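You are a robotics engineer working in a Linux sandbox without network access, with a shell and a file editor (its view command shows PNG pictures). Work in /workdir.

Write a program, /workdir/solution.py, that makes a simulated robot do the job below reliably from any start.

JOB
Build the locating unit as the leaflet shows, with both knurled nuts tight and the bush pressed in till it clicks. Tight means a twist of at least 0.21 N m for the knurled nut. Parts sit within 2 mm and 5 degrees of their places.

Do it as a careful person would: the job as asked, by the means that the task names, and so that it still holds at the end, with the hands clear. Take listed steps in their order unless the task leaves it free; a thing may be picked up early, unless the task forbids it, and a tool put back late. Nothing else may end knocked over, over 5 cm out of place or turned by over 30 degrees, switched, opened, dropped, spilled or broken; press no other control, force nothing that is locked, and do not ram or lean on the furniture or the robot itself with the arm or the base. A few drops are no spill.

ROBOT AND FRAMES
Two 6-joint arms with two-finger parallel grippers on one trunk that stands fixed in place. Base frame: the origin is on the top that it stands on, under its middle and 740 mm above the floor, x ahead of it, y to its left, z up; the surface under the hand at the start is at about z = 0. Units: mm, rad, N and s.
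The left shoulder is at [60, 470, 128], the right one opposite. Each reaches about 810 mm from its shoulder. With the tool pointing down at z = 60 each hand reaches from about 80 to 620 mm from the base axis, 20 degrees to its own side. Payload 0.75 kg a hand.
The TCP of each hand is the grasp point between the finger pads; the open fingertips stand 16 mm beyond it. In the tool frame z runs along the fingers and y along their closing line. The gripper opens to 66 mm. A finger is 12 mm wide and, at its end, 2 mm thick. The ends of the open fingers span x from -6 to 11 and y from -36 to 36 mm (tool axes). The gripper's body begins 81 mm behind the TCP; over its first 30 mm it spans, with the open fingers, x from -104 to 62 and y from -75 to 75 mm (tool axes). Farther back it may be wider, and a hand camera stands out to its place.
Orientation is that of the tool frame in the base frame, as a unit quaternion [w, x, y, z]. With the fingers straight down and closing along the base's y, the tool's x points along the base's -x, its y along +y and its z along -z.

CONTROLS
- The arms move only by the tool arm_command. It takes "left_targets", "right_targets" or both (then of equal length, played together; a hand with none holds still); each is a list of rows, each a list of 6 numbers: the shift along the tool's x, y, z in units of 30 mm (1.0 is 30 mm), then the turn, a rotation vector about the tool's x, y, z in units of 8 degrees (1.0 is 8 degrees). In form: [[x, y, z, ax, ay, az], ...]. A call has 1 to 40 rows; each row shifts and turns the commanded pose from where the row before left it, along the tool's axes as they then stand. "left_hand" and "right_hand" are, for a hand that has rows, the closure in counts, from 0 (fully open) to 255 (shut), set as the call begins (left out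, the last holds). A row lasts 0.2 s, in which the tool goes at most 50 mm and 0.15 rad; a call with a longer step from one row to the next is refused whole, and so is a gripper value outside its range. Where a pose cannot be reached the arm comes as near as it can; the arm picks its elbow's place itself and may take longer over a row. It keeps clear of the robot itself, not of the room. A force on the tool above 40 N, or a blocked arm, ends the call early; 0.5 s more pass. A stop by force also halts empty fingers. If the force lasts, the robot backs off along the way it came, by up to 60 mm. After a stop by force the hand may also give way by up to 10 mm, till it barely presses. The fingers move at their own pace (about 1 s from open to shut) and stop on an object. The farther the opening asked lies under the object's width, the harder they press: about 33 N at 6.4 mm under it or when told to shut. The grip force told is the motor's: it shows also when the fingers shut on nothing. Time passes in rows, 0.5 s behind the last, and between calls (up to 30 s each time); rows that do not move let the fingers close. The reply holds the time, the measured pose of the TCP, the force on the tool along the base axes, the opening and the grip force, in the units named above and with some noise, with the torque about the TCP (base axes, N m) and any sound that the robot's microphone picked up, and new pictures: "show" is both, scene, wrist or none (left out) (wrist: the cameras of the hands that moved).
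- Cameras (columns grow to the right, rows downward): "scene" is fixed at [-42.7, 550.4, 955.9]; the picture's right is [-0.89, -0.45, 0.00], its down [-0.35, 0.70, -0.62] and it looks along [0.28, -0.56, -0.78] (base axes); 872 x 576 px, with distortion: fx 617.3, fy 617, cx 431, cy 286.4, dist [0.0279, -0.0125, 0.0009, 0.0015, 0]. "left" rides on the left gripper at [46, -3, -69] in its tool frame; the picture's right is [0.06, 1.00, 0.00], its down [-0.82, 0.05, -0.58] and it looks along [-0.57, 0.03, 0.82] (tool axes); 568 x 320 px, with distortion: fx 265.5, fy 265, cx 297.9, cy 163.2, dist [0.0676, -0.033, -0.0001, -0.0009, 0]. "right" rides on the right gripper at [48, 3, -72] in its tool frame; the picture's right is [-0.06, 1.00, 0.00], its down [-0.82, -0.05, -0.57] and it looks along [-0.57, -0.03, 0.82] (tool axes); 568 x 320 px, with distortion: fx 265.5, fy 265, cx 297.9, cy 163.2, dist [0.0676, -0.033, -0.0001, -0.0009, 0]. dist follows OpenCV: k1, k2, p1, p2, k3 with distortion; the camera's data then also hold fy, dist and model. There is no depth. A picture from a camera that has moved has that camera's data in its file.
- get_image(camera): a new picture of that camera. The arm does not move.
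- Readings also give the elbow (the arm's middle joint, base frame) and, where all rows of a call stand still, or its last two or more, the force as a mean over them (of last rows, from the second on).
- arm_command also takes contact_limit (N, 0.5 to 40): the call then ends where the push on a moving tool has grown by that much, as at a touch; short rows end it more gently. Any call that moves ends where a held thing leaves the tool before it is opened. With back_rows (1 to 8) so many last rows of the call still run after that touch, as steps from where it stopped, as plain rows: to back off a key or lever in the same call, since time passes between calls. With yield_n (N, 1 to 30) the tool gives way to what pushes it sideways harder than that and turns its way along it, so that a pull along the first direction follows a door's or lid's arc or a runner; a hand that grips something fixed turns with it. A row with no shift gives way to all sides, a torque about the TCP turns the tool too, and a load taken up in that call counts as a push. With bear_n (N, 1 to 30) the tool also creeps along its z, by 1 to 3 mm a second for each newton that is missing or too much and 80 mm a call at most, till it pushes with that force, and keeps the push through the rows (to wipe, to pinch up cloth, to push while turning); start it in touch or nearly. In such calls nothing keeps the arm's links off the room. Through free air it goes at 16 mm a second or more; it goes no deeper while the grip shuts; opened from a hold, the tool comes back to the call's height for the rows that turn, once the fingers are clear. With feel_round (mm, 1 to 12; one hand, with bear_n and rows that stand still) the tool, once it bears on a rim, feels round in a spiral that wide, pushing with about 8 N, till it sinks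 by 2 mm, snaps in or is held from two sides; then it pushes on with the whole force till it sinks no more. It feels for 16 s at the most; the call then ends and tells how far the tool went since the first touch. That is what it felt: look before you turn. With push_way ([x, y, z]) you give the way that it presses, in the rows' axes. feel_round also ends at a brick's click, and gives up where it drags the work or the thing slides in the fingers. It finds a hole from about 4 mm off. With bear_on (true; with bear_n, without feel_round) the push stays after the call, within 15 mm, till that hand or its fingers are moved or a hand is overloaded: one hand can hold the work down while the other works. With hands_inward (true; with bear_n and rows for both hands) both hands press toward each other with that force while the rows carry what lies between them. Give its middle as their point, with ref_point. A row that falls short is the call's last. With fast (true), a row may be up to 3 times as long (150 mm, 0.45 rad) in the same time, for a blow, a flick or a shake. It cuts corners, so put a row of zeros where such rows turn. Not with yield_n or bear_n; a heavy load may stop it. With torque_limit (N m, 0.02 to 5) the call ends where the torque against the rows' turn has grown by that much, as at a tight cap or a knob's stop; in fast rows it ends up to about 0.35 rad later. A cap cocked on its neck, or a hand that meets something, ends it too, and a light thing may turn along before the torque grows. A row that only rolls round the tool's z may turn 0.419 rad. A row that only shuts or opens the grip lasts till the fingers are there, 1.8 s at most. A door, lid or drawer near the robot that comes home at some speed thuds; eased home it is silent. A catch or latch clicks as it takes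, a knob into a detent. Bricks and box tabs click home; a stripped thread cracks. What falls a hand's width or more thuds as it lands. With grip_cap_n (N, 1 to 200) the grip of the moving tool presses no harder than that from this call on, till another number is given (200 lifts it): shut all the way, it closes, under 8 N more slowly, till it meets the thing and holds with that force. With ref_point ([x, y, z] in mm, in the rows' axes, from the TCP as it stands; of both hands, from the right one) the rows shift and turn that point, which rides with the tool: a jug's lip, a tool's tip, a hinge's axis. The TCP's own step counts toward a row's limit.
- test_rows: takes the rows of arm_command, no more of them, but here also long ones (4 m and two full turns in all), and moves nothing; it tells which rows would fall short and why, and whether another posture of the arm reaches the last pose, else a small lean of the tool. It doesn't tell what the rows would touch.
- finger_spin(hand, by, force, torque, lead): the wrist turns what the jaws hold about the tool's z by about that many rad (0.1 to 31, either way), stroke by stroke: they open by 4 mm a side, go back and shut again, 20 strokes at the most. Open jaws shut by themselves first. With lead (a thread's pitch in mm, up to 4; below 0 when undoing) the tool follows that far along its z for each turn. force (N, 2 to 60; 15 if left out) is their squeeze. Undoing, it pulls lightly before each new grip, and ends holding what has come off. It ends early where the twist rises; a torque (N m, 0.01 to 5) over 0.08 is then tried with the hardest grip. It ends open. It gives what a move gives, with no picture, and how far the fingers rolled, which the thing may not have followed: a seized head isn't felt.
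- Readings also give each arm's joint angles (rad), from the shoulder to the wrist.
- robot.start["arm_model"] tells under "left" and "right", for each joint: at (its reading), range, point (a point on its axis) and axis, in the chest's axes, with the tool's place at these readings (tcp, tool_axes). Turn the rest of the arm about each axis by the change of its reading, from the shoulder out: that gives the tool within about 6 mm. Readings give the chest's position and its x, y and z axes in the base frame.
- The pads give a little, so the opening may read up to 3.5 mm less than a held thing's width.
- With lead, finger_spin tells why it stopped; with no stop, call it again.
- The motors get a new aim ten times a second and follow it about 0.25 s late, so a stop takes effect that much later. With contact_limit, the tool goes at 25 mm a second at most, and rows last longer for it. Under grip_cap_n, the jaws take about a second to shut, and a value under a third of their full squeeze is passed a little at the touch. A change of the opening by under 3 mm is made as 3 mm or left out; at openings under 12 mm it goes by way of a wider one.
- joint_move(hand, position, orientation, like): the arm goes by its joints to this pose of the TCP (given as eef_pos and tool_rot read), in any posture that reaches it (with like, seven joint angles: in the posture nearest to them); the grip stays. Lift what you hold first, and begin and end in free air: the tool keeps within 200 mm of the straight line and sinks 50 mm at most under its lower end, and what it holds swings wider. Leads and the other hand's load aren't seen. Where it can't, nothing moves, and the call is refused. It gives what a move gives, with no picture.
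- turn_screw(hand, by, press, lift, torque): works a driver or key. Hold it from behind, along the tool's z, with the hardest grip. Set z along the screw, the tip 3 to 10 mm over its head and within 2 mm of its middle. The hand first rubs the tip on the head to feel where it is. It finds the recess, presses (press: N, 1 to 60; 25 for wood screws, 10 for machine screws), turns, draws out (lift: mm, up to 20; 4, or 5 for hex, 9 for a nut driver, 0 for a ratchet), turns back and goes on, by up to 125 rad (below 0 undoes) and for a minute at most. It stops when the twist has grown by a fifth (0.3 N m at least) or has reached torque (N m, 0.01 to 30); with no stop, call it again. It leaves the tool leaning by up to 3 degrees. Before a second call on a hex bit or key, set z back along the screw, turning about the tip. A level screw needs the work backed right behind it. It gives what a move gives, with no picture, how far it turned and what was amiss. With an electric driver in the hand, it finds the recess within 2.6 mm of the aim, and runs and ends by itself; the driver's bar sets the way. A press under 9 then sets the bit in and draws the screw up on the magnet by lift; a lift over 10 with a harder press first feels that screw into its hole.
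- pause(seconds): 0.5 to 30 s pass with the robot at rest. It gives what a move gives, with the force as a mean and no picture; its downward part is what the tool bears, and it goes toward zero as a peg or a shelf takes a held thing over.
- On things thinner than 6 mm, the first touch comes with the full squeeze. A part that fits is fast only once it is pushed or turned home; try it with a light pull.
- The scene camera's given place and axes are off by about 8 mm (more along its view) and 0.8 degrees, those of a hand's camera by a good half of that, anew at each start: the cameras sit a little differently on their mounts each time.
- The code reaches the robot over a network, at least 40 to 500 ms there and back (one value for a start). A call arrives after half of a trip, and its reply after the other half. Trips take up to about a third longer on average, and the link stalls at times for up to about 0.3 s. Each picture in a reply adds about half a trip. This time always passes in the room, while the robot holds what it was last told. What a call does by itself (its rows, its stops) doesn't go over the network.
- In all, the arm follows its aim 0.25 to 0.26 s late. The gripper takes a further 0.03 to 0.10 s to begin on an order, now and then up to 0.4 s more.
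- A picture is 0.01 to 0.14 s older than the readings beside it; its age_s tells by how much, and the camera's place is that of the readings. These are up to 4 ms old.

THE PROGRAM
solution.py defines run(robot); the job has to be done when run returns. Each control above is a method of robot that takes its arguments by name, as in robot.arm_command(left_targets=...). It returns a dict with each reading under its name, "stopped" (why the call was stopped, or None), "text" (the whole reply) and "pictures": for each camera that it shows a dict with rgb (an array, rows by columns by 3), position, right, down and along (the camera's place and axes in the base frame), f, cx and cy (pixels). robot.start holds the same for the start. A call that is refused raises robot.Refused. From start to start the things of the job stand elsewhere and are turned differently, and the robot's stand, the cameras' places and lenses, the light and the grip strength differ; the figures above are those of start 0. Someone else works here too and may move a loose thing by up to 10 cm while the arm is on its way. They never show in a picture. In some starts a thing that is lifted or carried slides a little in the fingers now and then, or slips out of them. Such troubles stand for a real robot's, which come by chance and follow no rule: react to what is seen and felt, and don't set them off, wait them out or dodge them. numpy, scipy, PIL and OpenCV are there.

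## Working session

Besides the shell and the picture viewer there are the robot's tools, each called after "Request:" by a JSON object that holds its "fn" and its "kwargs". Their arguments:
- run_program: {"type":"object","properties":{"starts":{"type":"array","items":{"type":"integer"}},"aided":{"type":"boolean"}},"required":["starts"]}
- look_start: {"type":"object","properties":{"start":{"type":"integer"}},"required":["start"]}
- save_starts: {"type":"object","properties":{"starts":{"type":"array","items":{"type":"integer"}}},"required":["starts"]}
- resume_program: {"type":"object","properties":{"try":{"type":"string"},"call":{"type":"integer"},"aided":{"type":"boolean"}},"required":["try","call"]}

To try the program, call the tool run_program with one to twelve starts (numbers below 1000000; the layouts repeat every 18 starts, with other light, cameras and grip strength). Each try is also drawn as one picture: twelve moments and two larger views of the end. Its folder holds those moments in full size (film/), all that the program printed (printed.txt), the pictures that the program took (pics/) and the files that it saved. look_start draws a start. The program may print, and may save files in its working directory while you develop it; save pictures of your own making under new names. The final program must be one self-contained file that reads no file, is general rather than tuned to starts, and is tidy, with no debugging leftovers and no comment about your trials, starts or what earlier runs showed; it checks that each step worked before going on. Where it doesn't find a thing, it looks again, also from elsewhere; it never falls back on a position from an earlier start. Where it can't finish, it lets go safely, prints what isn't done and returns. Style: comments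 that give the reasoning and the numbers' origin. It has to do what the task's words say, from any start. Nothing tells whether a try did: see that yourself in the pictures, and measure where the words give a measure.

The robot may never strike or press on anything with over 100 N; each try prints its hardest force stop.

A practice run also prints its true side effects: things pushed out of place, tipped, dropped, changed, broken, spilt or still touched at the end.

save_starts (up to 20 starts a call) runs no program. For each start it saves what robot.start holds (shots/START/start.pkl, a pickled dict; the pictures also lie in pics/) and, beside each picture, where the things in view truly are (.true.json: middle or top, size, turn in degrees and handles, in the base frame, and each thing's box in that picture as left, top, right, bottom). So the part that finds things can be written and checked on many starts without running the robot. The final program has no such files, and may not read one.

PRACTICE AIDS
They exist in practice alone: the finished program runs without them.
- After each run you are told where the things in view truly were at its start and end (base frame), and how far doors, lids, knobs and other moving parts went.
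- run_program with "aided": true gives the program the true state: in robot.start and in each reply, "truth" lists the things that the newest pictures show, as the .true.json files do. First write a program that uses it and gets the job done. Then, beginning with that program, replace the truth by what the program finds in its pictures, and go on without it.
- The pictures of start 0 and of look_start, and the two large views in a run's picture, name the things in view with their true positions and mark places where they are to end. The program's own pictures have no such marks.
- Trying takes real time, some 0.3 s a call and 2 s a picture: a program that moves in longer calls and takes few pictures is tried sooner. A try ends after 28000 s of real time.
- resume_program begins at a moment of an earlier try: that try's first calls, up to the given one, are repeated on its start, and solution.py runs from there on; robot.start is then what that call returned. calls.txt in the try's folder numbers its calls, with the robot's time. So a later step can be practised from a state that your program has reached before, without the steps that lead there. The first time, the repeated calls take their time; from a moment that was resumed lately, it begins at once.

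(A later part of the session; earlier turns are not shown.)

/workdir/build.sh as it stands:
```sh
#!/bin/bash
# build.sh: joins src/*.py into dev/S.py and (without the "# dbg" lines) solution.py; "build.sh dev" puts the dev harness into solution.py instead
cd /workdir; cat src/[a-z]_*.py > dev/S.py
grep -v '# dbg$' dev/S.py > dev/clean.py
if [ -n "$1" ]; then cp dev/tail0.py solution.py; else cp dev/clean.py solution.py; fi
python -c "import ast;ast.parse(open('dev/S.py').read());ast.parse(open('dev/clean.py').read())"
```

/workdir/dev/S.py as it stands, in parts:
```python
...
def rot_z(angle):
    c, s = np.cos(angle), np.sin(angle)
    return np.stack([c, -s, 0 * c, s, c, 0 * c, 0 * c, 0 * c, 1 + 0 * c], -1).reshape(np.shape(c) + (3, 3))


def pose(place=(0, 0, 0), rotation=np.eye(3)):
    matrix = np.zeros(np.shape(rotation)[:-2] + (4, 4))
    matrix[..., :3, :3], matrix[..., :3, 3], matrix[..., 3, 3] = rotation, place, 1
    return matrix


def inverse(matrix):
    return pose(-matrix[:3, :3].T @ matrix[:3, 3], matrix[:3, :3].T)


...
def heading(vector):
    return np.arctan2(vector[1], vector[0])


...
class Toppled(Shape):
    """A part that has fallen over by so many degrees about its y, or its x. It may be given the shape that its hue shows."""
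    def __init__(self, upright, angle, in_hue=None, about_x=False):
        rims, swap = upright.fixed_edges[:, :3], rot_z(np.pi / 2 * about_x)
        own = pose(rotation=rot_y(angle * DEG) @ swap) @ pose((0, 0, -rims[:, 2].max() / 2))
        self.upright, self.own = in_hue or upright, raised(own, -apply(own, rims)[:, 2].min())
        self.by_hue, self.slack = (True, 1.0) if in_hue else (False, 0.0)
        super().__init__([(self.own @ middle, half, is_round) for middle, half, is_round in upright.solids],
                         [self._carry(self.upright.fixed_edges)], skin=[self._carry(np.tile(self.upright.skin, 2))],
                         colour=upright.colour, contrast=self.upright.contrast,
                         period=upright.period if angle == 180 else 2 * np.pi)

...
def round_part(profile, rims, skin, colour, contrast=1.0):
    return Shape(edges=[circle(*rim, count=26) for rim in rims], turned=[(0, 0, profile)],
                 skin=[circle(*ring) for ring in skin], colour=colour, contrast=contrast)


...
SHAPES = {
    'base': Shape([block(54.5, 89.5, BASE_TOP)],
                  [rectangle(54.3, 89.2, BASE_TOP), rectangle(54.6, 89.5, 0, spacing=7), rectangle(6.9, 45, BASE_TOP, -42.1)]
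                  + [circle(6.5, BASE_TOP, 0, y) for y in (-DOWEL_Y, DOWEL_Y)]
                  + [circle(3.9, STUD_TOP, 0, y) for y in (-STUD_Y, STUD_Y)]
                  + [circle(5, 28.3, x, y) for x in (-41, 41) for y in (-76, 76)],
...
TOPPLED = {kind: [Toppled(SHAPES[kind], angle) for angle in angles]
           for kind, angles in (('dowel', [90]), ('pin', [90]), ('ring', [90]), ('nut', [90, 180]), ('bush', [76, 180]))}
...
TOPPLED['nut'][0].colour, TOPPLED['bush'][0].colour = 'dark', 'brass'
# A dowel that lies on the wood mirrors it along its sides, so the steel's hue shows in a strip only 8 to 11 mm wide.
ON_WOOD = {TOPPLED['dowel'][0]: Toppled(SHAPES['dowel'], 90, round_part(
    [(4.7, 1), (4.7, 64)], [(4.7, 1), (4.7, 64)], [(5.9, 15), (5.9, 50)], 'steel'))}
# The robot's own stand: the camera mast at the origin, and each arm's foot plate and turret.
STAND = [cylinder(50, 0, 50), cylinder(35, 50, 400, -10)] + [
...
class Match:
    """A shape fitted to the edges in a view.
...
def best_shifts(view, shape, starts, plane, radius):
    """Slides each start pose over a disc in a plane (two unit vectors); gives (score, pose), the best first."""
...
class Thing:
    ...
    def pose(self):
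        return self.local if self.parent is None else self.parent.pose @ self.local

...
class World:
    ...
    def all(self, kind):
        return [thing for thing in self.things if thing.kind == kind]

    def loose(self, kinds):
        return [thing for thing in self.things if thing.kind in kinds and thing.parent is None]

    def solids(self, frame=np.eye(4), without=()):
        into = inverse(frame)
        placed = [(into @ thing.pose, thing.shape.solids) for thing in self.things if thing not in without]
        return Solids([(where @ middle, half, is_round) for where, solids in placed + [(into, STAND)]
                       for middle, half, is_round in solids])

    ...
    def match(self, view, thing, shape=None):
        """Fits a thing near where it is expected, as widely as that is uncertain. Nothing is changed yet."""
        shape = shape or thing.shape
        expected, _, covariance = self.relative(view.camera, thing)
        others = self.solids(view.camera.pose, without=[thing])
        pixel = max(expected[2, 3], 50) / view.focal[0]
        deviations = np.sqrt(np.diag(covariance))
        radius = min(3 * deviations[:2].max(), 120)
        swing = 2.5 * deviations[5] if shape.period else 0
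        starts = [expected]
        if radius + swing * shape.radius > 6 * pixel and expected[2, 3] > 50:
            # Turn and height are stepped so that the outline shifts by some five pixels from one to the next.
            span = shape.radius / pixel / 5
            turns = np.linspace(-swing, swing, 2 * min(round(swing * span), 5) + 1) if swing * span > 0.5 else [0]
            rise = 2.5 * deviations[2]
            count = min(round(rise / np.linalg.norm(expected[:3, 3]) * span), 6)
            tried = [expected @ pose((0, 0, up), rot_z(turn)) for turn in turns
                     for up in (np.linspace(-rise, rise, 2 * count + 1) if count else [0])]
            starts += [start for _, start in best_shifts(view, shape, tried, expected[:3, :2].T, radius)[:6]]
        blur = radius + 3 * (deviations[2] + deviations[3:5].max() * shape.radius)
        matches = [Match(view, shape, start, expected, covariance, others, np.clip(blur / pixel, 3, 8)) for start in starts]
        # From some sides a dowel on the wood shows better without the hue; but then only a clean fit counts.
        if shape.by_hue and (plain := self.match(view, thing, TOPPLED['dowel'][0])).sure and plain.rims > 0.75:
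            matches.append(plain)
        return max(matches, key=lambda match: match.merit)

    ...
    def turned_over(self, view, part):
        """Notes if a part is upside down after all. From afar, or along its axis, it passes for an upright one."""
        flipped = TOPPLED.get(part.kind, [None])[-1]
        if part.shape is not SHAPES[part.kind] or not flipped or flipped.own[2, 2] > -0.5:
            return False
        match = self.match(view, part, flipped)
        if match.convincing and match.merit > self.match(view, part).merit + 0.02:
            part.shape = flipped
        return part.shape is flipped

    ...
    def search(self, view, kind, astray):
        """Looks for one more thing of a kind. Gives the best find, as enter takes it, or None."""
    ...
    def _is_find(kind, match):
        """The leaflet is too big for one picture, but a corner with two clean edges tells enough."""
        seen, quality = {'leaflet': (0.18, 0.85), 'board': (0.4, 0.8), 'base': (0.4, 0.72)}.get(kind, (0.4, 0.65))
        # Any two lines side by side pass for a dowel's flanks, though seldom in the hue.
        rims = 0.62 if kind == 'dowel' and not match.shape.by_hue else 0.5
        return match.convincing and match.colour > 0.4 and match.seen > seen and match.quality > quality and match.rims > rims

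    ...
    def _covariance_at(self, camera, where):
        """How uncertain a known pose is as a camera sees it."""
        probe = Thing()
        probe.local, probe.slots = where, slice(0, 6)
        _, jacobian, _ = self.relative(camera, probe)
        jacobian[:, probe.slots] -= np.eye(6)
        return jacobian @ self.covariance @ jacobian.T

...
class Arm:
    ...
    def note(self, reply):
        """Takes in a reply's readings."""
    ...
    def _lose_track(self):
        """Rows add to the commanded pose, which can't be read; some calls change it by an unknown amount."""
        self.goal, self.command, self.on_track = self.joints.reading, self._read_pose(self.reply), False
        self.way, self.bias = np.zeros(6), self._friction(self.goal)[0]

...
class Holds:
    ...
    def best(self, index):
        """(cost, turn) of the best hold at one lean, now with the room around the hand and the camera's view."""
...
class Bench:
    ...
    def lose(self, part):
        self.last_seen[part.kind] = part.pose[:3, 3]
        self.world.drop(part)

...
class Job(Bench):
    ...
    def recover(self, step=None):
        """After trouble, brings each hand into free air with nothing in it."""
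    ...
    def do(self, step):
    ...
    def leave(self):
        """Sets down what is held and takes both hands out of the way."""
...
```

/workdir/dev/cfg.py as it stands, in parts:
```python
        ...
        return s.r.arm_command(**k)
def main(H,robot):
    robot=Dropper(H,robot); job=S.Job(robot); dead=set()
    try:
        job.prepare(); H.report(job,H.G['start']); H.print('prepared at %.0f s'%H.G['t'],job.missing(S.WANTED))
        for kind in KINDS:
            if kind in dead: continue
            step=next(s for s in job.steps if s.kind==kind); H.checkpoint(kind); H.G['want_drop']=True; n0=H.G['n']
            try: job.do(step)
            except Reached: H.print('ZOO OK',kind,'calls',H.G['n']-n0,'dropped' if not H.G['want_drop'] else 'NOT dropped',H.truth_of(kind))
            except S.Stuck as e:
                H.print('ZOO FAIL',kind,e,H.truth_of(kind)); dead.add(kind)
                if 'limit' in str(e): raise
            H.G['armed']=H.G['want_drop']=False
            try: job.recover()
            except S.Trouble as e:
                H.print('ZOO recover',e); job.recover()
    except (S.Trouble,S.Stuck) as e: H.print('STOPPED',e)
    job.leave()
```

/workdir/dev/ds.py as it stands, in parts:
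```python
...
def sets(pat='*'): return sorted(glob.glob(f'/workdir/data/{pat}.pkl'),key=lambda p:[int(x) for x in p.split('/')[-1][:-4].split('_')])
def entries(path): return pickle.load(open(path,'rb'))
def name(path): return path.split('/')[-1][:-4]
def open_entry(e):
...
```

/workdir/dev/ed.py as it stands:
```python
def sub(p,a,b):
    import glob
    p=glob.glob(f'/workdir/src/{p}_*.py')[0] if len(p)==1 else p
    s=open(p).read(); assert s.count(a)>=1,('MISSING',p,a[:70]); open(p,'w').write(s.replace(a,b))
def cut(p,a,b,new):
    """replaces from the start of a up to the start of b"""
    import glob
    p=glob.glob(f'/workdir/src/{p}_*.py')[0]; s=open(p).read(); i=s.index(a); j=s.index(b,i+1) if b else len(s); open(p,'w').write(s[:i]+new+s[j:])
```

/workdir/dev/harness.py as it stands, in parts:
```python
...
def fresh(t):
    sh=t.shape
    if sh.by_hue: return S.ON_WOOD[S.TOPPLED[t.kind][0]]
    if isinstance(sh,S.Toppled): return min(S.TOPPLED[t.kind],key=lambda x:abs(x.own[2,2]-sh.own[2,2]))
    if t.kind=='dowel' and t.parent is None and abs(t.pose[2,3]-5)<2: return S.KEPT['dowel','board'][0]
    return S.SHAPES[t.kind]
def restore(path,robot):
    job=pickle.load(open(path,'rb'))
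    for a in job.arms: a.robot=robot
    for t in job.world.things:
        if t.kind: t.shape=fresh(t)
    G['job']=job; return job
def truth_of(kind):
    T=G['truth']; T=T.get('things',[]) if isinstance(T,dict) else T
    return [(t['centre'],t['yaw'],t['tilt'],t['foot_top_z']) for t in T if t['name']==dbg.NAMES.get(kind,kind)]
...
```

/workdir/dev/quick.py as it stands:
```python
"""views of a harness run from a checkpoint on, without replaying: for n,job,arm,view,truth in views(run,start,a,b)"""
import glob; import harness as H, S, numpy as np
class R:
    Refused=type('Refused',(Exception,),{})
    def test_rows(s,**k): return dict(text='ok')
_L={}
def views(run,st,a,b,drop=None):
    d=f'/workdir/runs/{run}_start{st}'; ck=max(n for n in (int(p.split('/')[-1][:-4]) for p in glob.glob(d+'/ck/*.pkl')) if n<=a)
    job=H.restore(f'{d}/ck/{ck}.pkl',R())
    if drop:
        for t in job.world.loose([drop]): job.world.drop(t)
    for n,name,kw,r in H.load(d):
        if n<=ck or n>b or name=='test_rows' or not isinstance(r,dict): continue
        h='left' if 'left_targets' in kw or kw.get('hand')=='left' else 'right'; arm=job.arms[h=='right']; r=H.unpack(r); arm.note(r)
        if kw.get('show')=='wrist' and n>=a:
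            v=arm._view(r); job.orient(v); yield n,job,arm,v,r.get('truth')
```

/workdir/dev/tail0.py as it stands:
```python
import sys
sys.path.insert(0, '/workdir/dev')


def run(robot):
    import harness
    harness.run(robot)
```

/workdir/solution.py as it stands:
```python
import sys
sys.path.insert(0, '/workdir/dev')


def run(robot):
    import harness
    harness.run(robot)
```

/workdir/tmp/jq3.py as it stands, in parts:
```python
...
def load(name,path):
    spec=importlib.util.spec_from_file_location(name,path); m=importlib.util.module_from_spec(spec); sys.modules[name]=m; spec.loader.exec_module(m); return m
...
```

```bash
cd /workdir && export OMP_NUM_THREADS=1 OPENBLAS_NUM_THREADS=1; export PYTHONPATH=$PYTHONPATH:/workdir/dev; python - <<'E'
from ed import sub
sub('d','''        """Notes if a part is upside down after all. From afar, or along its axis, it passes for an upright one."""
        flipped = TOPPLED.get(part.kind, [None])[-1]
        if part.shape is not SHAPES[part.kind] or not flipped or flipped.own[2, 2] > -0.5:
            return False
''','''        """Notes if a nut or the bush is upside down after all. From afar, or along its axis, it passes for an upright one."""
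        if part.shape not in (SHAPES['nut'], SHAPES['bush']):
            return False
        flipped = TOPPLED[part.kind][-1]
''')
E
./build.sh dev; cat tmp/pinv.py | head -40; cat > tmp/pf2.py <<'E'
import S,numpy as np,pickle,sys
D=[pickle.loads(b) for b in pickle.load(open('/workdir/tmp/pins.pkl','rb'))]
sh=S.Toppled(S.SHAPES['pin'],90,S.round_part([(7.7*.82,1),(7.7*.82,27),(11.45*.82,27),(11.45*.82,54),(9*.82,65),(4*.82,73)],[(7.7*.82,1),(4*.82,73)],[(11.45,45),(10.2,61),(7.7,12)],'steel')); sh.slack=1.6
for st,n,xy,yaw,W,v in D[::3]:
    out=[]
    starts=[S.inverse(v.camera.pose)@S.pose((*xy,0),S.rot_z(y*S.DEG)) for y in range(0,360,10)]
    B=S.best_shifts(v,sh,starts,S.inverse(v.camera.pose)[:3,:2].T,16)[:2]
    for sc,start in B:
        cov=W._covariance_at(v.camera,v.camera.pose@start)+np.diag(S.RESTING**2)
        m=S.Match(v,sh,start,start,cov,W.solids(v.camera.pose),6); p=v.camera.pose@m.pose
        out.append('%s h %.0f q %.2f seen %.2f'%((p[:2,3]-xy).round(),S.heading(p[:3,0])/S.DEG,m.quality,m.seen))
    print(st,n,xy,yaw,out)
E
timeout 250 python tmp/pf2.py
```

```text
import quick,S,numpy as np,cv2,pickle,sys
cases=[(8,248,300,(384,-158),112),(10,231,290,(303,-198),-178),(15,246,301,(249,29),-8),(6,275,330,(463,-2),-56),(11,270,282,(205,-64),114),(12,278,300,(462,-159),113),(9,210,219,(89,-95),20),(14,255,266,(205,-197),174),(17,260,268,(291,-151),-7)]
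out=[];tiles=[]
for st,a,b,xy,yaw in cases:
    k=0
    for n,job,arm,v,T in quick.views('026',st,a,b,'pin'):
        c=S.apply(S.inverse(v.camera.pose),np.array([(*xy,11)]))
        if v.shows(c)[0] and np.linalg.norm(c)<430 and not job.world.solids(v.camera.pose).hide(c,np.zeros(3))[0] and k<7:
            k+=1; out.append(pickle.dumps((st,n,xy,yaw,job.world,v.variant())))
            u,w=v.project(c)[0]; s=55*265/np.linalg.norm(c)
            M=np.array([[60/s,0,60-u*60/s],[0,60/s,60-w*60/s]])
            hue=cv2.GaussianBlur(v.tints[...,0]-v.tints[...,1],(0,0),.7); hue=np.clip((hue-(v.wood[0]-v.wood[1])+.6)*300,0,255)
            t=np.vstack([cv2.warpAffine(v.image,M,(120,120)),cv2.warpAffine(np.dstack([hue]*3).astype(np.float32),M,(120,120))]).clip(0,255).astype(np.uint8)
            cv2.putText(t,f'{st}:{n} {np.linalg.norm(c):.0f}',(2,12),0,.4,(255,0,0),1); tiles.append(t)
pickle.dump(out,open('/workdir/tmp/pins.pkl','wb')); print(len(out))
while len(tiles)%11: tiles.append(0*tiles[0])
cv2.imwrite('/workdir/tmp/a.png',np.vstack([np.hstack(tiles[i:i+11]) for i in range(0,len(tiles),11)])[:,:,::-1])
8 248 (384, -158) 112 ['[-6. -1.] h -158 q 0.76 seen 1.00', '[-4.  0.] h 23 q 0.45 seen 1.00']
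8 253 (384, -158) 112 ['[  2. -15.] h -150 q 0.23 seen 1.00', '[  9. -13.] h 13 q 0.22 seen 0.89']
8 285 (384, -158) 112 ['[-7. -0.] h -157 q 0.71 seen 1.00', '[-6.  1.] h 22 q 0.40 seen 1.00']
10 235 (303, -198) -178 ['[-4. -7.] h 91 q 0.75 seen 1.00', '[-4. -8.] h -89 q 0.56 seen 1.00']
10 239 (303, -198) -178 ['[-4. -2.] h -85 q 0.50 seen 0.61', '[-4. -2.] h -86 q 0.47 seen 0.62']
15 247 (249, 29) -8 ['[-6. -3.] h 82 q 0.66 seen 1.00', '[-6. -5.] h -98 q 0.43 seen 1.00']
15 255 (249, 29) -8 ['[-8. -0.] h 82 q 0.79 seen 1.00', '[-9. -0.] h -98 q 0.53 seen 1.00']
6 275 (463, -2) -56 ['[-0.  3.] h 34 q 0.77 seen 1.00', '[-3.  1.] h -145 q 0.50 seen 1.00']
6 280 (463, -2) -56 ['[-0.  3.] h 35 q 0.81 seen 1.00', '[-0.  3.] h 35 q 0.80 seen 1.00']
6 286 (463, -2) -56 ['[-2.  5.] h 33 q 0.76 seen 1.00', '[-4.  4.] h -145 q 0.48 seen 1.00']
11 272 (205, -64) 114 ['[ 3. -1.] h 24 q 0.67 seen 1.00', '[ 1. -0.] h -158 q 0.56 seen 1.00']
11 278 (205, -64) 114 ['[-0. -8.] h 25 q 0.59 seen 0.99', '[-0. -8.] h 25 q 0.57 seen 0.99']
12 280 (462, -159) 113 ['[7. 2.] h -156 q 0.85 seen 0.94', '[7. 2.] h -156 q 0.86 seen 0.94']
12 286 (462, -159) 113 ['[7. 5.] h -157 q 0.70 seen 0.59', '[10.  7.] h 32 q 0.37 seen 0.65']
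9 212 (89, -95) 20 ['[-1.  1.] h -70 q 0.80 seen 1.00', '[-2.  3.] h 111 q 0.45 seen 1.00']
9 218 (89, -95) 20 ['[ 1. -0.] h -69 q 0.72 seen 0.77', '[-1.  5.] h 112 q 0.49 seen 0.92']
14 264 (205, -197) 174 ['[ 8. -0.] h 85 q 0.84 seen 1.00', '[ 8. -0.] h 85 q 0.84 seen 1.00']
17 264 (291, -151) -7 ['[ 2. -0.] h 85 q 0.76 seen 1.00', '[ 3. -1.] h -94 q 0.60 seen 1.00']
```

```bash
cd /workdir && export OMP_NUM_THREADS=1 OPENBLAS_NUM_THREADS=1; export PYTHONPATH=$PYTHONPATH:/workdir/dev; cat > tmp/pinfit.py <<'E'
import S,numpy as np,pickle,sys
D=[pickle.loads(b) for b in pickle.load(open('/workdir/tmp/pins.pkl','rb'))]
def shape(k,slack,rim,contrast=1.0,k2=None):
    k2=k2 or k
    sh=S.Toppled(S.SHAPES['pin'],90,S.round_part([(7.7*k2,1),(7.7*k2,27),(11.45*k,27),(11.45*k,54),(9*k,65),(4*k,73)],[(7.7*k2,1),(4*k,73)]+[(11.45*k,27)]*rim,[(11.45,45),(10.2,61),(7.7,12)],'steel',contrast)); sh.slack=slack; return sh
def ev(sh):
    q=[]
    for st,n,xy,yaw,W,v in D:
        M=[]
        for y in (yaw+90,yaw-90):
            start=S.inverse(v.camera.pose)@S.pose((*xy,0),S.rot_z(y*S.DEG)); cov=W._covariance_at(v.camera,v.camera.pose@start)+np.diag(S.RESTING**2)
            start=S.best_shifts(v,sh,[start],S.inverse(v.camera.pose)[:3,:2].T,16)[0][1]
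            M.append(S.Match(v,sh,start,start,cov,W.solids(v.camera.pose),6))
        M.sort(key=lambda m:-m.merit); best=M[0]
        if best.seen>0.6: q.append((best.quality,best.rims,best.colour,W._is_find('pin',best),M[0].merit-M[1].merit))
    q=np.array(q); return f'n {len(q)} q {np.percentile(q[:,0],[10,25,50]).round(2)} rims {np.percentile(q[:,1],[10,25,50]).round(2)} col {np.percentile(q[:,2],[10,50]).round(2)} finds {q[:,3].mean():.2f} gap {np.percentile(q[:,4],[10,50]).round(2)}'
if sys.argv[1]=='a':
    print('plain',ev(S.TOPPLED['pin'][0]))
    for k in(.75,.82,.89): print(k,1.0,ev(shape(k,1.0,0)),flush=True)
    print(.82,1.3,'rim',ev(shape(.82,1.3,1)))
    print(.82,1.3,'k2 .9',ev(shape(.82,1.3,0,1,.9)))
else:
    for k in(.75,.82,.89): print(k,1.6,ev(shape(k,1.6,0)),flush=True)
    print(.82,1.6,'c.7',ev(shape(.82,1.6,0,.7)))
    print(.82,1.3,'c.7',ev(shape(.82,1.3,0,.7)))
    print(.82,1.3,'k2 .72',ev(shape(.82,1.3,0,1,.72)))
E
(timeout 280 python tmp/pinfit.py b > tmp/o1.txt 2>&1 &) ; timeout 280 python tmp/pinfit.py a; sleep 3; cat tmp/o1.txt
```

```text
plain n 48 q [0.43 0.52 0.62] rims [0.37 0.47 0.53] col [0.96 1.  ] finds 0.31 gap [0.05 0.22]
0.75 1.0 n 46 q [0.47 0.58 0.66] rims [0.33 0.4  0.55] col [0.97 1.  ] finds 0.41 gap [0.02 0.14]
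0.82 1.0 n 44 q [0.6  0.63 0.69] rims [0.31 0.39 0.46] col [0.97 1.  ] finds 0.34 gap [0.05 0.15]
0.89 1.0 n 44 q [0.38 0.46 0.56] rims [0.31 0.38 0.46] col [0.96 1.  ] finds 0.16 gap [0.02 0.12]
0.82 1.3 rim n 46 q [0.47 0.55 0.61] rims [0.26 0.29 0.39] col [0.97 1.  ] finds 0.28 gap [0.01 0.13]
0.82 1.3 k2 .9 n 47 q [0.46 0.57 0.67] rims [0.3  0.38 0.45] col [0.97 1.  ] finds 0.34 gap [0.03 0.11]
0.75 1.6 n 46 q [0.5  0.63 0.76] rims [0.34 0.46 0.59] col [0.97 1.  ] finds 0.57 gap [0.02 0.15]
0.82 1.6 n 45 q [0.63 0.66 0.76] rims [0.34 0.39 0.57] col [0.97 1.  ] finds 0.56 gap [0.07 0.14]
0.89 1.6 n 44 q [0.46 0.57 0.66] rims [0.32 0.42 0.54] col [0.96 1.  ] finds 0.36 gap [0.02 0.12]
0.82 1.6 c.7 n 45 q [0.63 0.66 0.77] rims [0.33 0.39 0.57] col [0.98 1.  ] finds 0.53 gap [0.07 0.14]
0.82 1.3 c.7 n 45 q [0.58 0.64 0.72] rims [0.31 0.39 0.48] col [0.98 1.  ] finds 0.42 gap [0.05 0.14]
0.82 1.3 k2 .72 n 45 q [0.56 0.64 0.74] rims [0.37 0.43 0.52] col [0.97 1.  ] finds 0.58 gap [0.05 0.15]
```

```bash
cd /workdir && export OMP_NUM_THREADS=1 OPENBLAS_NUM_THREADS=1; export PYTHONPATH=$PYTHONPATH:/workdir/dev; python - <<'E'
s=open('tmp/pinfit.py').read().split("if sys.argv[1]")[0]
s+='''
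def sh2(r1,r2,z0,z1,rt,slack=1.6,neck=27):
    sh=S.Toppled(S.SHAPES['pin'],90,S.round_part([(r1,z0),(r1,neck),(r2,neck),(r2,54),(r2*.79,65),(rt,z1)],[(r1,z0),(rt,z1)],[(11.45,45),(10.2,61),(7.7,12)],'steel')); sh.slack=slack; return sh
V=[(5.7,9.2,1,73,3.3),(5.7,9.2,2.5,73,3.3),(5.7,9.2,0,73,3.3),(5.7,9.2,1,71,3.3),(5.7,9.2,1,71,4.5),(5.7,9.2,2.5,71,4.5),(5.7,9.2,1,73,2),(5.7,9.2,1,72,3.3,2.0),(5,9.2,1,72,3.3),(6.3,9.2,2,72,3.3,2)]
for v in V[int(sys.argv[1])::2]: print(v,ev(sh2(*v)),flush=True)
'''
open('tmp/pf3.py','w').write(s)
E
(timeout 280 python tmp/pf3.py 1 > tmp/o1.txt 2>&1 &) ; timeout 280 python tmp/pf3.py 0; sleep 3; cat tmp/o1.txt
```

```text
(5.7, 9.2, 1, 73, 3.3) n 45 q [0.56 0.66 0.76] rims [0.39 0.48 0.57] col [0.98 1.  ] finds 0.64 gap [0.04 0.14]
(5.7, 9.2, 0, 73, 3.3) n 46 q [0.55 0.66 0.76] rims [0.36 0.39 0.55] col [0.97 1.  ] finds 0.54 gap [0.04 0.17]
(5.7, 9.2, 1, 71, 4.5) n 44 q [0.58 0.69 0.76] rims [0.39 0.48 0.59] col [0.98 1.  ] finds 0.64 gap [0.07 0.17]
(5.7, 9.2, 1, 73, 2) n 46 q [0.55 0.69 0.79] rims [0.47 0.51 0.66] col [0.97 1.  ] finds 0.70 gap [0.03 0.22]
(5, 9.2, 1, 72, 3.3) n 44 q [0.58 0.66 0.74] rims [0.4  0.5  0.59] col [0.98 1.  ] finds 0.64 gap [0.04 0.14]
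(5.7, 9.2, 2.5, 73, 3.3) n 46 q [0.61 0.69 0.75] rims [0.41 0.5  0.59] col [0.97 1.  ] finds 0.67 gap [0.02 0.16]
(5.7, 9.2, 1, 71, 3.3) n 47 q [0.63 0.68 0.75] rims [0.38 0.51 0.57] col [0.97 1.  ] finds 0.72 gap [0.03 0.17]
(5.7, 9.2, 2.5, 71, 4.5) n 45 q [0.59 0.69 0.73] rims [0.37 0.47 0.57] col [0.98 1.  ] finds 0.62 gap [0.07 0.15]
(5.7, 9.2, 1, 72, 3.3, 2.0) n 45 q [0.65 0.73 0.79] rims [0.38 0.52 0.6 ] col [0.97 1.  ] finds 0.78 gap [0.03 0.14]
(6.3, 9.2, 2, 72, 3.3, 2) n 47 q [0.64 0.71 0.79] rims [0.39 0.53 0.6 ] col [0.96 1.  ] finds 0.74 gap [0.03 0.15]
```

```bash
cd /workdir && export OMP_NUM_THREADS=1 OPENBLAS_NUM_THREADS=1; export PYTHONPATH=$PYTHONPATH:/workdir/dev; python - <<'E'
from ed import sub
sub('b','''        self.by_hue, self.slack = (True, 1.0) if in_hue else (False, 0.0)
''','''        self.by_hue, self.slack = (True, upright.radius / 6) if in_hue else (False, 0.0)
''')
sub('b','''# A dowel that lies on the wood mirrors it along its sides, so the steel's hue shows in a strip only 8 to 11 mm wide.
ON_WOOD = {TOPPLED['dowel'][0]: Toppled(SHAPES['dowel'], 90, round_part(
    [(4.7, 1), (4.7, 64)], [(4.7, 1), (4.7, 64)], [(5.9, 15), (5.9, 50)], 'steel'))}
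''','''# A dowel or the pin that lies on the wood mirrors it along its sides, so the steel's hue shows over four fifths of its width.
ON_WOOD = {TOPPLED[kind][0]: Toppled(SHAPES[kind], 90, round_part(profile, [profile[0], profile[-1]], skin, 'steel'))
           for kind, profile, skin in (
               ('dowel', [(4.7, 1), (4.7, 64)], [(5.9, 15), (5.9, 50)]),
               ('pin', [(5.7, 1.5), (5.7, 27), (9.2, 27), (9.2, 54), (7.3, 65), (2.6, 72)], [(7.7, 12), (11.45, 45), (10.2, 61)]))}
''')
sub('d','''        # From some sides a dowel on the wood shows better without the hue; but then only a clean fit counts.
        if shape.by_hue and (plain := self.match(view, thing, TOPPLED['dowel'][0])).sure''','''        # From some sides steel on the wood shows better without the hue; but then only a clean fit counts.
        if shape.by_hue and (plain := self.match(view, thing, TOPPLED[thing.kind][0])).sure''')
sub('dev/harness.py',"min(S.TOPPLED[t.kind],key=lambda x:abs(x.own[2,2]-sh.own[2,2]))","min(S.TOPPLED[t.kind],key=lambda x:abs(x.own[2,:3]-sh.own[2,:3]).sum())")
E
./build.sh dev; cat > tmp/pf4.py <<'E'
import S,numpy as np,pickle,sys,time
if sys.argv[1]=='a':
    D=[pickle.loads(b) for b in pickle.load(open('/workdir/tmp/pins.pkl','rb'))]
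    import harness as H
    R=[]
    for st,n,xy,yaw,W,v in D:
        for t in W.things:
            if t.kind: t.shape=H.fresh(t)
        f=W.search(v,'pin',True)
        if f:
            p=v.camera.pose@f[0].pose; d=np.linalg.norm(p[:2,3]-xy); dh=(S.heading(p[:3,0])/S.DEG-yaw-90+180)%360-180
            R.append(f'{st}:{n} d{d:.0f} h{dh:.0f} up{f[0].shape.own[2,2]:.0f} q{f[0].quality:.2f}')
        else: R.append(f'{st}:{n} -')
    print(' | '.join(R))
else:
    from ds import *
    k=0;fp=0;t0=time.time()
    for p in sets('*')[::2]:
        E=[e for e in entries(p) if e['step'] not in (None,'prepare','pin')]
        for e in E[::14]:
            W,arm,view=open_entry(e)
            if not W.all('pin') or view.camera.pose[2,3]<170: continue
            f=W.search(view,'pin',True); k+=1
            if f: fp+=1; print(name(p),e['n'],(view.camera.pose@f[0].pose)[:3,3].round(),f[0].shape.by_hue,round(f[0].quality,2),W.all('pin')[0].pose[:3,3].round(),flush=True)
        if time.time()-t0>150: break
    print(k,'views',fp,'false')
E
(timeout 280 python tmp/pf4.py b > tmp/o1.txt 2>&1 &) ; timeout 280 python tmp/pf4.py a; sleep 60; cat tmp/o1.txt
```

```text
014_4 190 [313. -63.   0.] False 0.91 [ 170. -169.   22.]
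014_4 266 [313. -62.   0.] False 0.85 [ 170. -169.   22.]
014_8 332 [ 389. -355.   22.] False 0.72 [ 489. -290.   -0.]
25 views 3 false
```

```bash
cd /workdir && export OMP_NUM_THREADS=1 OPENBLAS_NUM_THREADS=1; export PYTHONPATH=$PYTHONPATH:/workdir/dev; sed -i 's/for st,n,xy,yaw,W,v in D:$/for st,n,xy,yaw,W,v in D[1::4]:/; s/        else: R.append(f.{st}:{n} -.)/&\n        print(R[-1],round(time.process_time()),flush=True)/' tmp/pf4.py; (timeout 100 python tmp/pf4.py a > tmp/o1.txt 2>&1 &) ; time timeout 100 python dev/mock.py 0 5 11 2>&1 | tail -20; cat tmp/o1.txt
```

```text
0 838s 314 calls 0 tests  dow:R0/0.0 dow:R0/0.2 ris:R0/1.0 blu:L-15/1.5 red:L-15/1.5 ret:L-15/2.1 was:R0/1.2 was:R0/0.6 nut:R0/1.0 nut:R0/0.4 bus:R0/0.6 rin:R0/0.8 pin:R0/0.0 []
5 985s 349 calls 0 tests  dow:R25/4.7 dow:R-10/3.1 ris:L0/0.2 blu:L0/0.2 red:L0/0.2 ret:L0/0.2 was:R-35/4.8 was:R-10/2.4 nut:R-10/6.6>L0/0.6(10s) nut:R0/5.7>L0/0.7 bus:R-25/3.6 rin:L0/0.9 pin:R25/4.7 []
11 931s 336 calls 16 tests ['green shim'] dow:R-10/1.9 dow:R0/0.5 ris:L0/0.2 blu:L0/0.2 red:L-25/2.5 ret:L-15/2.8 was:R-20/3.1 was:R0/0.8 nut:R0/6.9>L0/1.2(8s) nut:R0/0.5 bus:R-5/1.7 rin:L0/0.1 pin:R-10/1.8 [('prepare', 'left', 'ease -0.05', (-1.1, 0.7, 0.5, 0.0, 2.0, -1.1)), ('prepare', 'left', 'ease -0.08', (-1.1, 0.7, 0.5, 0.0, 2.0, -1.1)), ('prepare', 'left', 'ease -0.10', (-1.1, 0.7, 0.5, 0.0, 2.0, -1.1))]
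8:249 - 12
8:284 d7 h-0 up0 q0.89 23
10:235 - 33
real	0m36.561s
user	0m35.469s
sys	0m0.291s
```

```bash
cd /workdir && export OMP_NUM_THREADS=1 OPENBLAS_NUM_THREADS=1; export PYTHONPATH=$PYTHONPATH:/workdir/dev; python - <<'E'
s=open('tmp/pinfit.py').read().split("if sys.argv[1]")[0]
s+='''
sh=S.ON_WOOD[S.TOPPLED['pin'][0]]
print(ev(sh))
for st,n,xy,yaw,W,v in D:
    r=[]
    for s_ in (sh,S.TOPPLED['pin'][0]):
        start=S.inverse(v.camera.pose)@S.pose((*xy,0),S.rot_z((yaw+(90 if st!=11 else -90))*S.DEG)); cov=W._covariance_at(v.camera,v.camera.pose@start)+np.diag(S.RESTING**2)
        start=S.best_shifts(v,s_,[start],S.inverse(v.camera.pose)[:3,:2].T,16)[0][1]
        m=S.Match(v,s_,start,start,cov,W.solids(v.camera.pose),6); r.append('q%.2f r%.2f s%.2f %s'%(m.quality,m.rims,m.seen,'F' if W._is_find('pin',m) else '-'))
    print(st,n,'d%.0f'%start[2,3],*r)
'''
open('tmp/pf5.py','w').write(s)
E
timeout 100 python tmp/pf5.py | paste - - ; cat tmp/o1.txt
```

```text
n 46 q [0.62 0.73 0.77] rims [0.48 0.53 0.6 ] col [0.97 1.  ] finds 0.72 gap [0.03 0.14]	8 248 d323 q0.78 r0.56 s1.00 F q0.52 r0.35 s1.00 -
8 249 d396 q0.66 r0.37 s1.00 - q0.51 r0.32 s1.00 -	8 250 d331 q0.78 r0.65 s0.62 F q0.60 r0.50 s0.60 -
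8 253 d285 q0.86 r0.82 s0.34 - q0.41 r0.25 s0.50 -	8 278 d278 q0.37 r0.38 s0.62 - q0.39 r0.26 s0.51 -
8 284 d293 q0.89 r0.76 s1.00 F q0.59 r0.50 s1.00 -	8 285 d325 q0.73 r0.44 s1.00 - q0.50 r0.33 s1.00 -
10 231 d271 q0.36 r0.00 s0.57 - q0.22 r0.03 s0.64 -	10 232 d344 q0.49 r0.68 s0.91 - q0.34 r0.30 s0.94 -
10 235 d286 q0.53 r0.67 s1.00 - q0.44 r0.48 s1.00 -	10 236 d278 q0.25 r0.07 s1.00 - q0.19 r0.07 s0.79 -
10 237 d387 q0.41 r0.12 s0.56 - q0.38 r0.36 s0.71 -	10 239 d307 q0.39 r0.23 s0.63 - q0.61 r0.68 s0.64 -
10 246 d412 q0.56 r0.57 s1.00 - q0.40 r0.27 s1.00 -	15 246 d293 q0.83 r0.62 s1.00 F q0.64 r0.48 s1.00 -
15 247 d366 q0.81 r0.60 s1.00 F q0.52 r0.37 s1.00 -	15 251 d292 q0.77 r0.57 s1.00 F q0.64 r0.54 s1.00 -
15 254 d222 q0.74 r0.57 s1.00 F q0.72 r0.57 s1.00 F	15 255 d321 q0.84 r0.67 s1.00 F q0.45 r0.23 s1.00 -
15 256 d398 q0.75 r0.55 s1.00 F q0.60 r0.44 s1.00 -	15 257 d318 q0.72 r0.48 s1.00 - q0.52 r0.61 s1.00 -
6 275 d335 q0.75 r0.55 s1.00 F q0.55 r0.68 s1.00 -	6 276 d402 q0.73 r0.54 s1.00 F q0.66 r0.80 s1.00 F
6 277 d202 q0.69 r0.45 s1.00 - q0.62 r0.52 s1.00 -	6 280 d311 q0.81 r0.57 s1.00 F q0.55 r0.66 s1.00 -
6 281 d387 q0.76 r0.50 s1.00 - q0.62 r0.67 s1.00 -	6 283 d397 q0.67 r0.49 s1.00 - q0.42 r0.27 s1.00 -
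6 286 d308 q0.79 r0.52 s1.00 F q0.75 r0.63 s1.00 F	11 270 d326 q0.77 r0.55 s1.00 F q0.45 r0.33 s1.00 -
11 271 d391 q0.81 r0.67 s0.63 F q0.55 r0.41 s0.71 -	11 272 d309 q0.73 r0.56 s1.00 F q0.68 r0.49 s1.00 -
11 274 d355 q0.82 r0.67 s0.59 F q0.53 r0.47 s0.72 -	11 277 d412 q0.49 r0.20 s1.00 - q0.67 r0.47 s1.00 -
11 278 d312 q0.73 r0.52 s1.00 F q0.79 r0.65 s0.90 F	11 280 d215 q0.74 r0.51 s1.00 F q0.74 r0.53 s1.00 F
12 278 d293 q0.91 r0.79 s1.00 F q0.64 r0.62 s1.00 -	12 280 d302 q0.89 r0.79 s0.99 F q0.43 r0.35 s1.00 -
12 282 d392 q0.80 r0.60 s1.00 F q0.54 r0.55 s1.00 -	12 283 d263 q0.95 r0.83 s0.27 - q0.76 r0.59 s0.29 -
12 286 d276 q0.83 r0.81 s0.59 F q0.80 r0.67 s0.63 F	9 210 d283 q0.49 r0.48 s1.00 - q0.37 r0.24 s1.00 -
9 211 d367 q0.53 r0.56 s1.00 - q0.46 r0.46 s1.00 -	9 212 d286 q0.50 r0.55 s1.00 - q0.33 r0.20 s1.00 -
9 216 d221 q0.45 r0.36 s1.00 - q0.27 r0.24 s1.00 -	9 217 d158 q0.55 r0.56 s0.89 - q0.33 r0.31 s0.85 -
9 218 d115 q0.47 r0.13 s0.86 - q0.42 r0.18 s0.68 -	14 256 d281 q0.52 r0.00 s0.75 - q0.34 r0.07 s0.72 -
14 263 d274 q0.55 r0.75 s0.65 - q0.33 r0.16 s1.00 -	14 264 d200 q0.63 r0.79 s1.00 - q0.47 r0.48 s1.00 -
14 265 d167 q0.50 r0.41 s1.00 - q0.26 r0.25 s0.85 -	14 266 d131 q0.53 r0.49 s1.00 - q0.27 r0.25 s1.00 -
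17 264 d199 q0.80 r0.73 s1.00 F q0.76 r0.61 s1.00 F	17 266 d166 q0.93 r1.00 s0.66 F q0.87 r0.79 s0.70 F
17 267 d128 q0.75 r0.62 s0.80 F q0.80 r0.82 s0.73 F	
8:249 - 12
8:284 d7 h-0 up0 q0.89 23
10:235 - 33
10:246 d6 h179 up0 q0.75 45
15:254 d9 h0 up0 q0.77 54
```

```bash
cd /workdir && export OMP_NUM_THREADS=1 OPENBLAS_NUM_THREADS=1; export PYTHONPATH=$PYTHONPATH:/workdir/dev; pkill -f pf4.py; python - <<'E'
from ed import sub
sub('d','''        # Any two lines side by side pass for a dowel's flanks, though seldom in the hue.
        rims = 0.62 if kind == 'dowel' and not match.shape.by_hue else 0.5
''','''        # Any two lines side by side pass for a dowel's flanks, though seldom in the hue. The pin's stepped flanks tell more.
        rims = {('dowel', False): 0.62, ('pin', True): 0.4}.get((kind, match.shape.by_hue), 0.5)
''')
s=open('dev/cfg_zoo.py').read()
s=s[:s.index('def main')]+'''CASES={13:(91,103,'retainer'),7:(118,129,'riser'),16:(119,130,'retainer')}
def MAXCALLS(start): return CASES[start][1]+160
def main(H,robot):
    ck,call,kind=CASES[H.G['start']]
    job=H.restore(f"/workdir/runs/026_start{H.G['start']}/ck/{ck}.pkl",robot); H.G['n']=call
    for a in job.arms: a.note(robot.start); a._lose_track()
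    for t in job.world.loose([kind]): job.lose(t)
    step=next(s for s in job.steps if s.kind==kind)
    try:
        job.recover(step); job.do(step)
    except Reached: H.print('ZOO OK',kind,'calls',H.G['n']-call,H.truth_of(kind)); job.recover()
    except (S.Trouble,S.Stuck) as e: H.print('ZOO FAIL',kind,e,H.truth_of(kind))
    job.leave()
'''
open('dev/cfg_res.py','w').write(s)
E
cp dev/cfg_res.py dev/cfg.py; ./build.sh dev; sed -n 100,106p runs/026_start13/calls.txt | cut -c1-150; for s in 6 8 10 11 12 14 15 17; do echo "== $s"; grep "FORCED\|checkpoint\|ZOO" runs/026_start$s/verbose.txt | grep -B2 "ZOO FAIL\|calls [5-9][0-9]\|calls 1[0-9][0-9]" | cut -c1-170; done
```

```text
100 398.1 s arm_command
101 401.7 s arm_command
102 402.8 s arm_command
103 404.2 s arm_command
104 405.3 s arm_command
105 407.7 s arm_command
106 408.6 s joint_move
== 6
[154 539s] == checkpoint bush
[173 619s] FORCED DROP bush row 14 of 40 at [252.8, 53.9, 92.6] [([219.0, 32.0, 9.0], -70.0, 180, [0.0, 17.0])]
[205 740s] ZOO OK bush calls 51 dropped [([338.0, 52.0, 120.0], -132.0, 2, [110.0, 129.0])]
--
[260 967s] == checkpoint pin
[271 989s] FORCED DROP pin row 4 of 20 at [415.2, -17.6, 142.0] [([463.0, -2.0, 12.0], -56.0, 90, [-1.0, 24.0])]
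[422 2301s] ZOO FAIL pin call limit of the harness [([463.0, -2.0, 12.0], -56.0, 90, [-1.0, 24.0])]
== 8
[233 824s] == checkpoint pin
[244 848s] FORCED DROP pin row 4 of 23 at [377.9, -198.2, 191.2] [([384.0, -158.0, 12.0], 112.0, 90, [-5.0, 28.0])]
[366 2155s] ZOO FAIL pin a pin was not found [([384.0, -158.0, 12.0], 112.0, 90, [-5.0, 28.0])]
== 10
[209 721s] == checkpoint pin
[227 790s] FORCED DROP pin row 2 of 40 at [414.3, -246.9, 116.8] [([303.0, -198.0, 12.0], -178.0, 90, [-3.0, 26.0])]
[321 1857s] ZOO FAIL pin a pin was not found [([303.0, -198.0, 12.0], -178.0, 90, [-3.0, 26.0])]
== 11
[50 272s] == checkpoint bush
[62 303s] FORCED DROP bush row 6 of 34 at [340.8, -163.3, 120.8] [([373.0, -175.0, 31.0], -155.0, 180, [22.0, 39.0])]
[116 481s] ZOO OK bush calls 66 dropped [([292.0, 49.0, 120.0], -150.0, 1, [111.0, 129.0])]
--
[253 908s] == checkpoint pin
[266 945s] FORCED DROP pin row 10 of 39 at [221.0, -122.3, 190.8] [([205.0, -64.0, 12.0], 114.0, 90, [-2.0, 25.0])]
[307 1209s] ZOO OK pin calls 54 dropped [([288.0, 48.0, 161.0], -48.0, 1, [123.0, 198.0])]
[312 1227s] == checkpoint bush
[326 1273s] FORCED DROP bush row 5 of 38 at [181.5, 70.7, 131.7] [([197.0, 65.0, 16.0], 4.0, 129, [-5.0, 37.0])]
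[424 2024s] ZOO FAIL bush call limit of the harness [([197.0, 65.0, 16.0], 4.0, 129, [-5.0, 37.0])]
== 12
[178 649s] == checkpoint ring
[191 690s] FORCED DROP ring row 17 of 40 at [355.9, -50.8, 151.6] [([359.0, -132.0, 17.0], -123.0, 90, [-1.0, 35.0])]
[261 977s] ZOO FAIL ring the ring could not be fitted [([359.0, -132.0, 17.0], -123.0, 90, [-1.0, 35.0])]
[263 981s] == checkpoint pin
[274 1004s] FORCED DROP pin row 3 of 23 at [463.3, -96.2, 131.6] [([462.0, -159.0, 12.0], 113.0, 90, [-4.0, 27.0])]
[323 1453s] ZOO OK pin calls 60 dropped [([342.0, 50.0, 158.0], 66.0, 1, [121.0, 196.0])]
[328 1471s] == checkpoint bush
[340 1503s] FORCED DROP bush row 3 of 14 at [292.0, 71.0, 108.3] [([270.0, 83.0, 9.0], -136.0, 0, [0.0, 17.0])]
[387 1670s] ZOO OK bush calls 59 dropped [([337.0, 53.0, 117.0], -166.0, 1, [109.0, 126.0])]
== 14
[52 266s] == checkpoint bush
[64 296s] FORCED DROP bush row 10 of 30 at [308.6, -77.8, 131.8] [([322.0, -67.0, 9.0], -57.0, 180, [0.0, 17.0])]
[140 989s] ZOO FAIL bush the bush could not be fitted [([322.0, -67.0, 9.0], -57.0, 180, [0.0, 17.0])]
== 15
[230 765s] == checkpoint pin
[242 800s] FORCED DROP pin row 7 of 21 at [261.2, -0.3, 141.6] [([249.0, 29.0, 12.0], -8.0, 90, [-2.0, 25.0])]
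[330 1612s] ZOO OK pin calls 100 dropped [([338.0, 51.0, 158.0], 52.0, 1, [121.0, 195.0])]
== 17
[43 203s] == checkpoint bush
[55 234s] FORCED DROP bush row 21 of 40 at [399.1, -103.1, 114.5] [([346.0, -56.0, 9.0], -93.0, 180, [0.0, 17.0])]
[109 485s] ZOO OK bush calls 66 dropped [([340.0, 50.0, 119.0], 4.0, 1, [110.0, 128.0])]
--
[274 964s] ZOO OK pin calls 30 dropped [([340.0, 51.0, 159.0], 172.0, 1, [122.0, 196.0])]
[279 978s] == checkpoint bush
[392 1542s] ZOO FAIL bush the bush could not be fitted [([224.0, 74.0, 12.0], -125.0, 77, [-7.0, 31.0])]
```

```bash
cd /workdir && python - <<'E'
s=open('dev/cfg_res.py').read()
s=s.replace("CASES={","CASES={10:(209,227,'pin'),14:(52,64,'bush'),12:(178,191,'ring'),8:(233,244,'pin'),6:(260,271,'pin'),17:(43,55,'bush'),")
open('dev/cfg_res.py','w').write(s)
E
cp dev/cfg_res.py dev/cfg.py; cp dev/S.py runs/027_S.py; cp dev/cfg.py runs/027_cfg.py
```

```text
(no output)
```

Request:
{"fn": "resume_program", "kwargs": {"try": "026_start13", "call": 103, "aided": true}}

```text
start 13: the program ran to its end; ended at 518 s after 40 calls; force stops 0; side effects: none; picture: runs/027_start13/film.png
truly, at the start (base frame, mm): riser block middle [254.0, -111.0, 15.0], turned -71.0 degrees; blue shim middle [313.0, 308.0, 23.0], turned -84.0 degrees; red shim middle [164.0, 292.0, 22.0], turned -84.0 degrees; pin retainer middle [418.0, 113.0, 7.0], turned 113.0 degrees; dowel middle [425.0, -243.0, 38.0], turned 90.0 degrees; thick washer middle [426.0, -428.0, 36.0], turned 90.0 degrees; dowel middle [425.0, -303.0, 38.0], turned 90.0 degrees; thick washer middle [351.0, -428.0, 36.0], turned 90.0 degrees; rest ring middle [548.0, -342.0, 6.0], turned 135.0 degrees; bullet nose pin middle [171.0, -232.0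, 37.0], turned -140.0 degrees; knurled nut middle [350.0, -233.0, 32.0], turned 90.0 degrees; knurled nut middle [350.0, -298.0, 32.0], turned 90.0 degrees; pin bush middle [351.0, -363.0, 31.0], turned 90.0 degrees; parts board middle [385.0, -328.0, 19.0], turned -90.0 degrees; green shim middle [239.0, 300.0, 22.0], turned -84.0 degrees; shim rest middle [239.0, 300.0, 10.0], turned -84.0 degrees
truly, at the end (base frame, mm): riser block middle [254.0, -111.0, 15.0], turned -71.0 degrees; blue shim middle [313.0, 308.0, 23.0], turned -84.0 degrees; red shim middle [164.0, 292.0, 22.0], turned -84.0 degrees; pin retainer middle [155.0, 60.0, 7.0], turned 60.0 degrees; dowel middle [425.0, -243.0, 38.0], turned 90.0 degrees; thick washer middle [426.0, -428.0, 36.0], turned 90.0 degrees; dowel middle [425.0, -303.0, 38.0], turned 90.0 degrees; thick washer middle [351.0, -428.0, 36.0], turned 90.0 degrees; rest ring middle [548.0, -342.0, 6.0], turned 135.0 degrees; bullet nose pin middle [171.0, -232.0, 37.0], turned -140.0 degrees; knurled nut middle [350.0, -233.0, 32.0], turned 90.0 degrees; knurled nut middle [348.0, -298.0, 32.0], turned 93.0 degrees; pin bush middle [458.0, -59.0, 9.0], turned -165.0 degrees; green shim middle [239.0, 300.0, 22.0], turned -84.0 degrees; shim rest middle [239.0, 300.0, 10.0], turned -84.0 degrees; parts board middle [385.0, -328.0, 19.0], turned -90.0 degrees
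[134] ZOO OK retainer calls 31 [([339.0, -49.0, 127.0], 90.0, 1, [119.0, 135.0])]
[143] cpu 6 s
```

```bash
cd /workdir; cut -c1-200 runs/027_start13/verbose.txt
```

```text
[110 418s]     found retainer [529. 129.   0.] up -1.0 aslant False q 0.92 r 0.92 c 0.99 seen 0.95 d 342
[111 423s]   retainer: left arm, lean 25, cost 15.3, shift 0.0 by way of the top
[124 461s]   retainer: left arm, lean 30, cost 4.8, shift 0.0 
[134 493s] ZOO OK retainer calls 31 [([339.0, -49.0, 127.0], 90.0, 1, [119.0, 135.0])]
[143 518s] cpu 6 s
```

Request:
{"fn": "resume_program", "kwargs": {"try": "026_start7", "call": 129, "aided": true}}

```text
start 7: the program ran to its end; ended at 629 s after 40 calls; force stops 0; side effects: none; picture: runs/028_start7/film.png
truly, at the start (base frame, mm): riser block middle [225.0, 150.0, 15.0], turned 11.0 degrees; blue shim middle [347.0, 271.0, 23.0], turned -97.0 degrees; red shim middle [198.0, 289.0, 22.0], turned -97.0 degrees; pin retainer middle [448.0, 136.0, 7.0], turned -116.0 degrees; dowel middle [491.0, -212.0, 38.0], turned 89.0 degrees; thick washer middle [487.0, -397.0, 36.0], turned 89.0 degrees; dowel middle [490.0, -272.0, 38.0], turned 89.0 degrees; thick washer middle [412.0, -395.0, 36.0], turned 89.0 degrees; rest ring middle [120.0, 10.0, 6.0], turned 57.0 degrees; bullet nose pin middle [405.0, -117.0, 37.0], turned 10.0 degrees; knurled nut middle [416.0, -200.0, 32.0], turned 89.0 degrees; knurled nut middle [415.0, -265.0, 32.0], turned 89.0 degrees; pin bush middle [413.0, -330.0, 31.0], turned 89.0 degrees; green shim middle [272.0, 280.0, 22.0], turned -97.0 degrees; shim rest middle [272.0, 280.0, 10.0], turned -97.0 degrees; parts board middle [449.0, -296.0, 19.0], turned -91.0 degrees
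truly, at the end (base frame, mm): riser block middle [154.0, -141.0, 15.0], turned -60.0 degrees; blue shim middle [347.0, 271.0, 23.0], turned -97.0 degrees; red shim middle [198.0, 289.0, 22.0], turned -97.0 degrees; pin retainer middle [510.0, 282.0, 7.0], turned 90.0 degrees; dowel middle [491.0, -212.0, 38.0], turned 89.0 degrees; thick washer middle [487.0, -397.0, 36.0], turned 89.0 degrees; dowel middle [490.0, -272.0, 38.0], turned 89.0 degrees; thick washer middle [412.0, -395.0, 36.0], turned 89.0 degrees; bullet nose pin middle [405.0, -117.0, 37.0], turned 10.0 degrees; knurled nut middle [416.0, -200.0, 32.0], turned 89.0 degrees; knurled nut middle [415.0, -265.0, 32.0], turned 89.0 degrees; pin bush middle [206.0, -66.0, 12.0], turned 41.0 degrees; green shim middle [272.0, 280.0, 22.0], turned -97.0 degrees; shim rest middle [272.0, 280.0, 10.0], turned -97.0 degrees
[160] ZOO OK riser calls 31 [([338.0, -52.0, 134.0], -90.0, 1, [118.0, 150.0])]
[169] cpu 4 s
```

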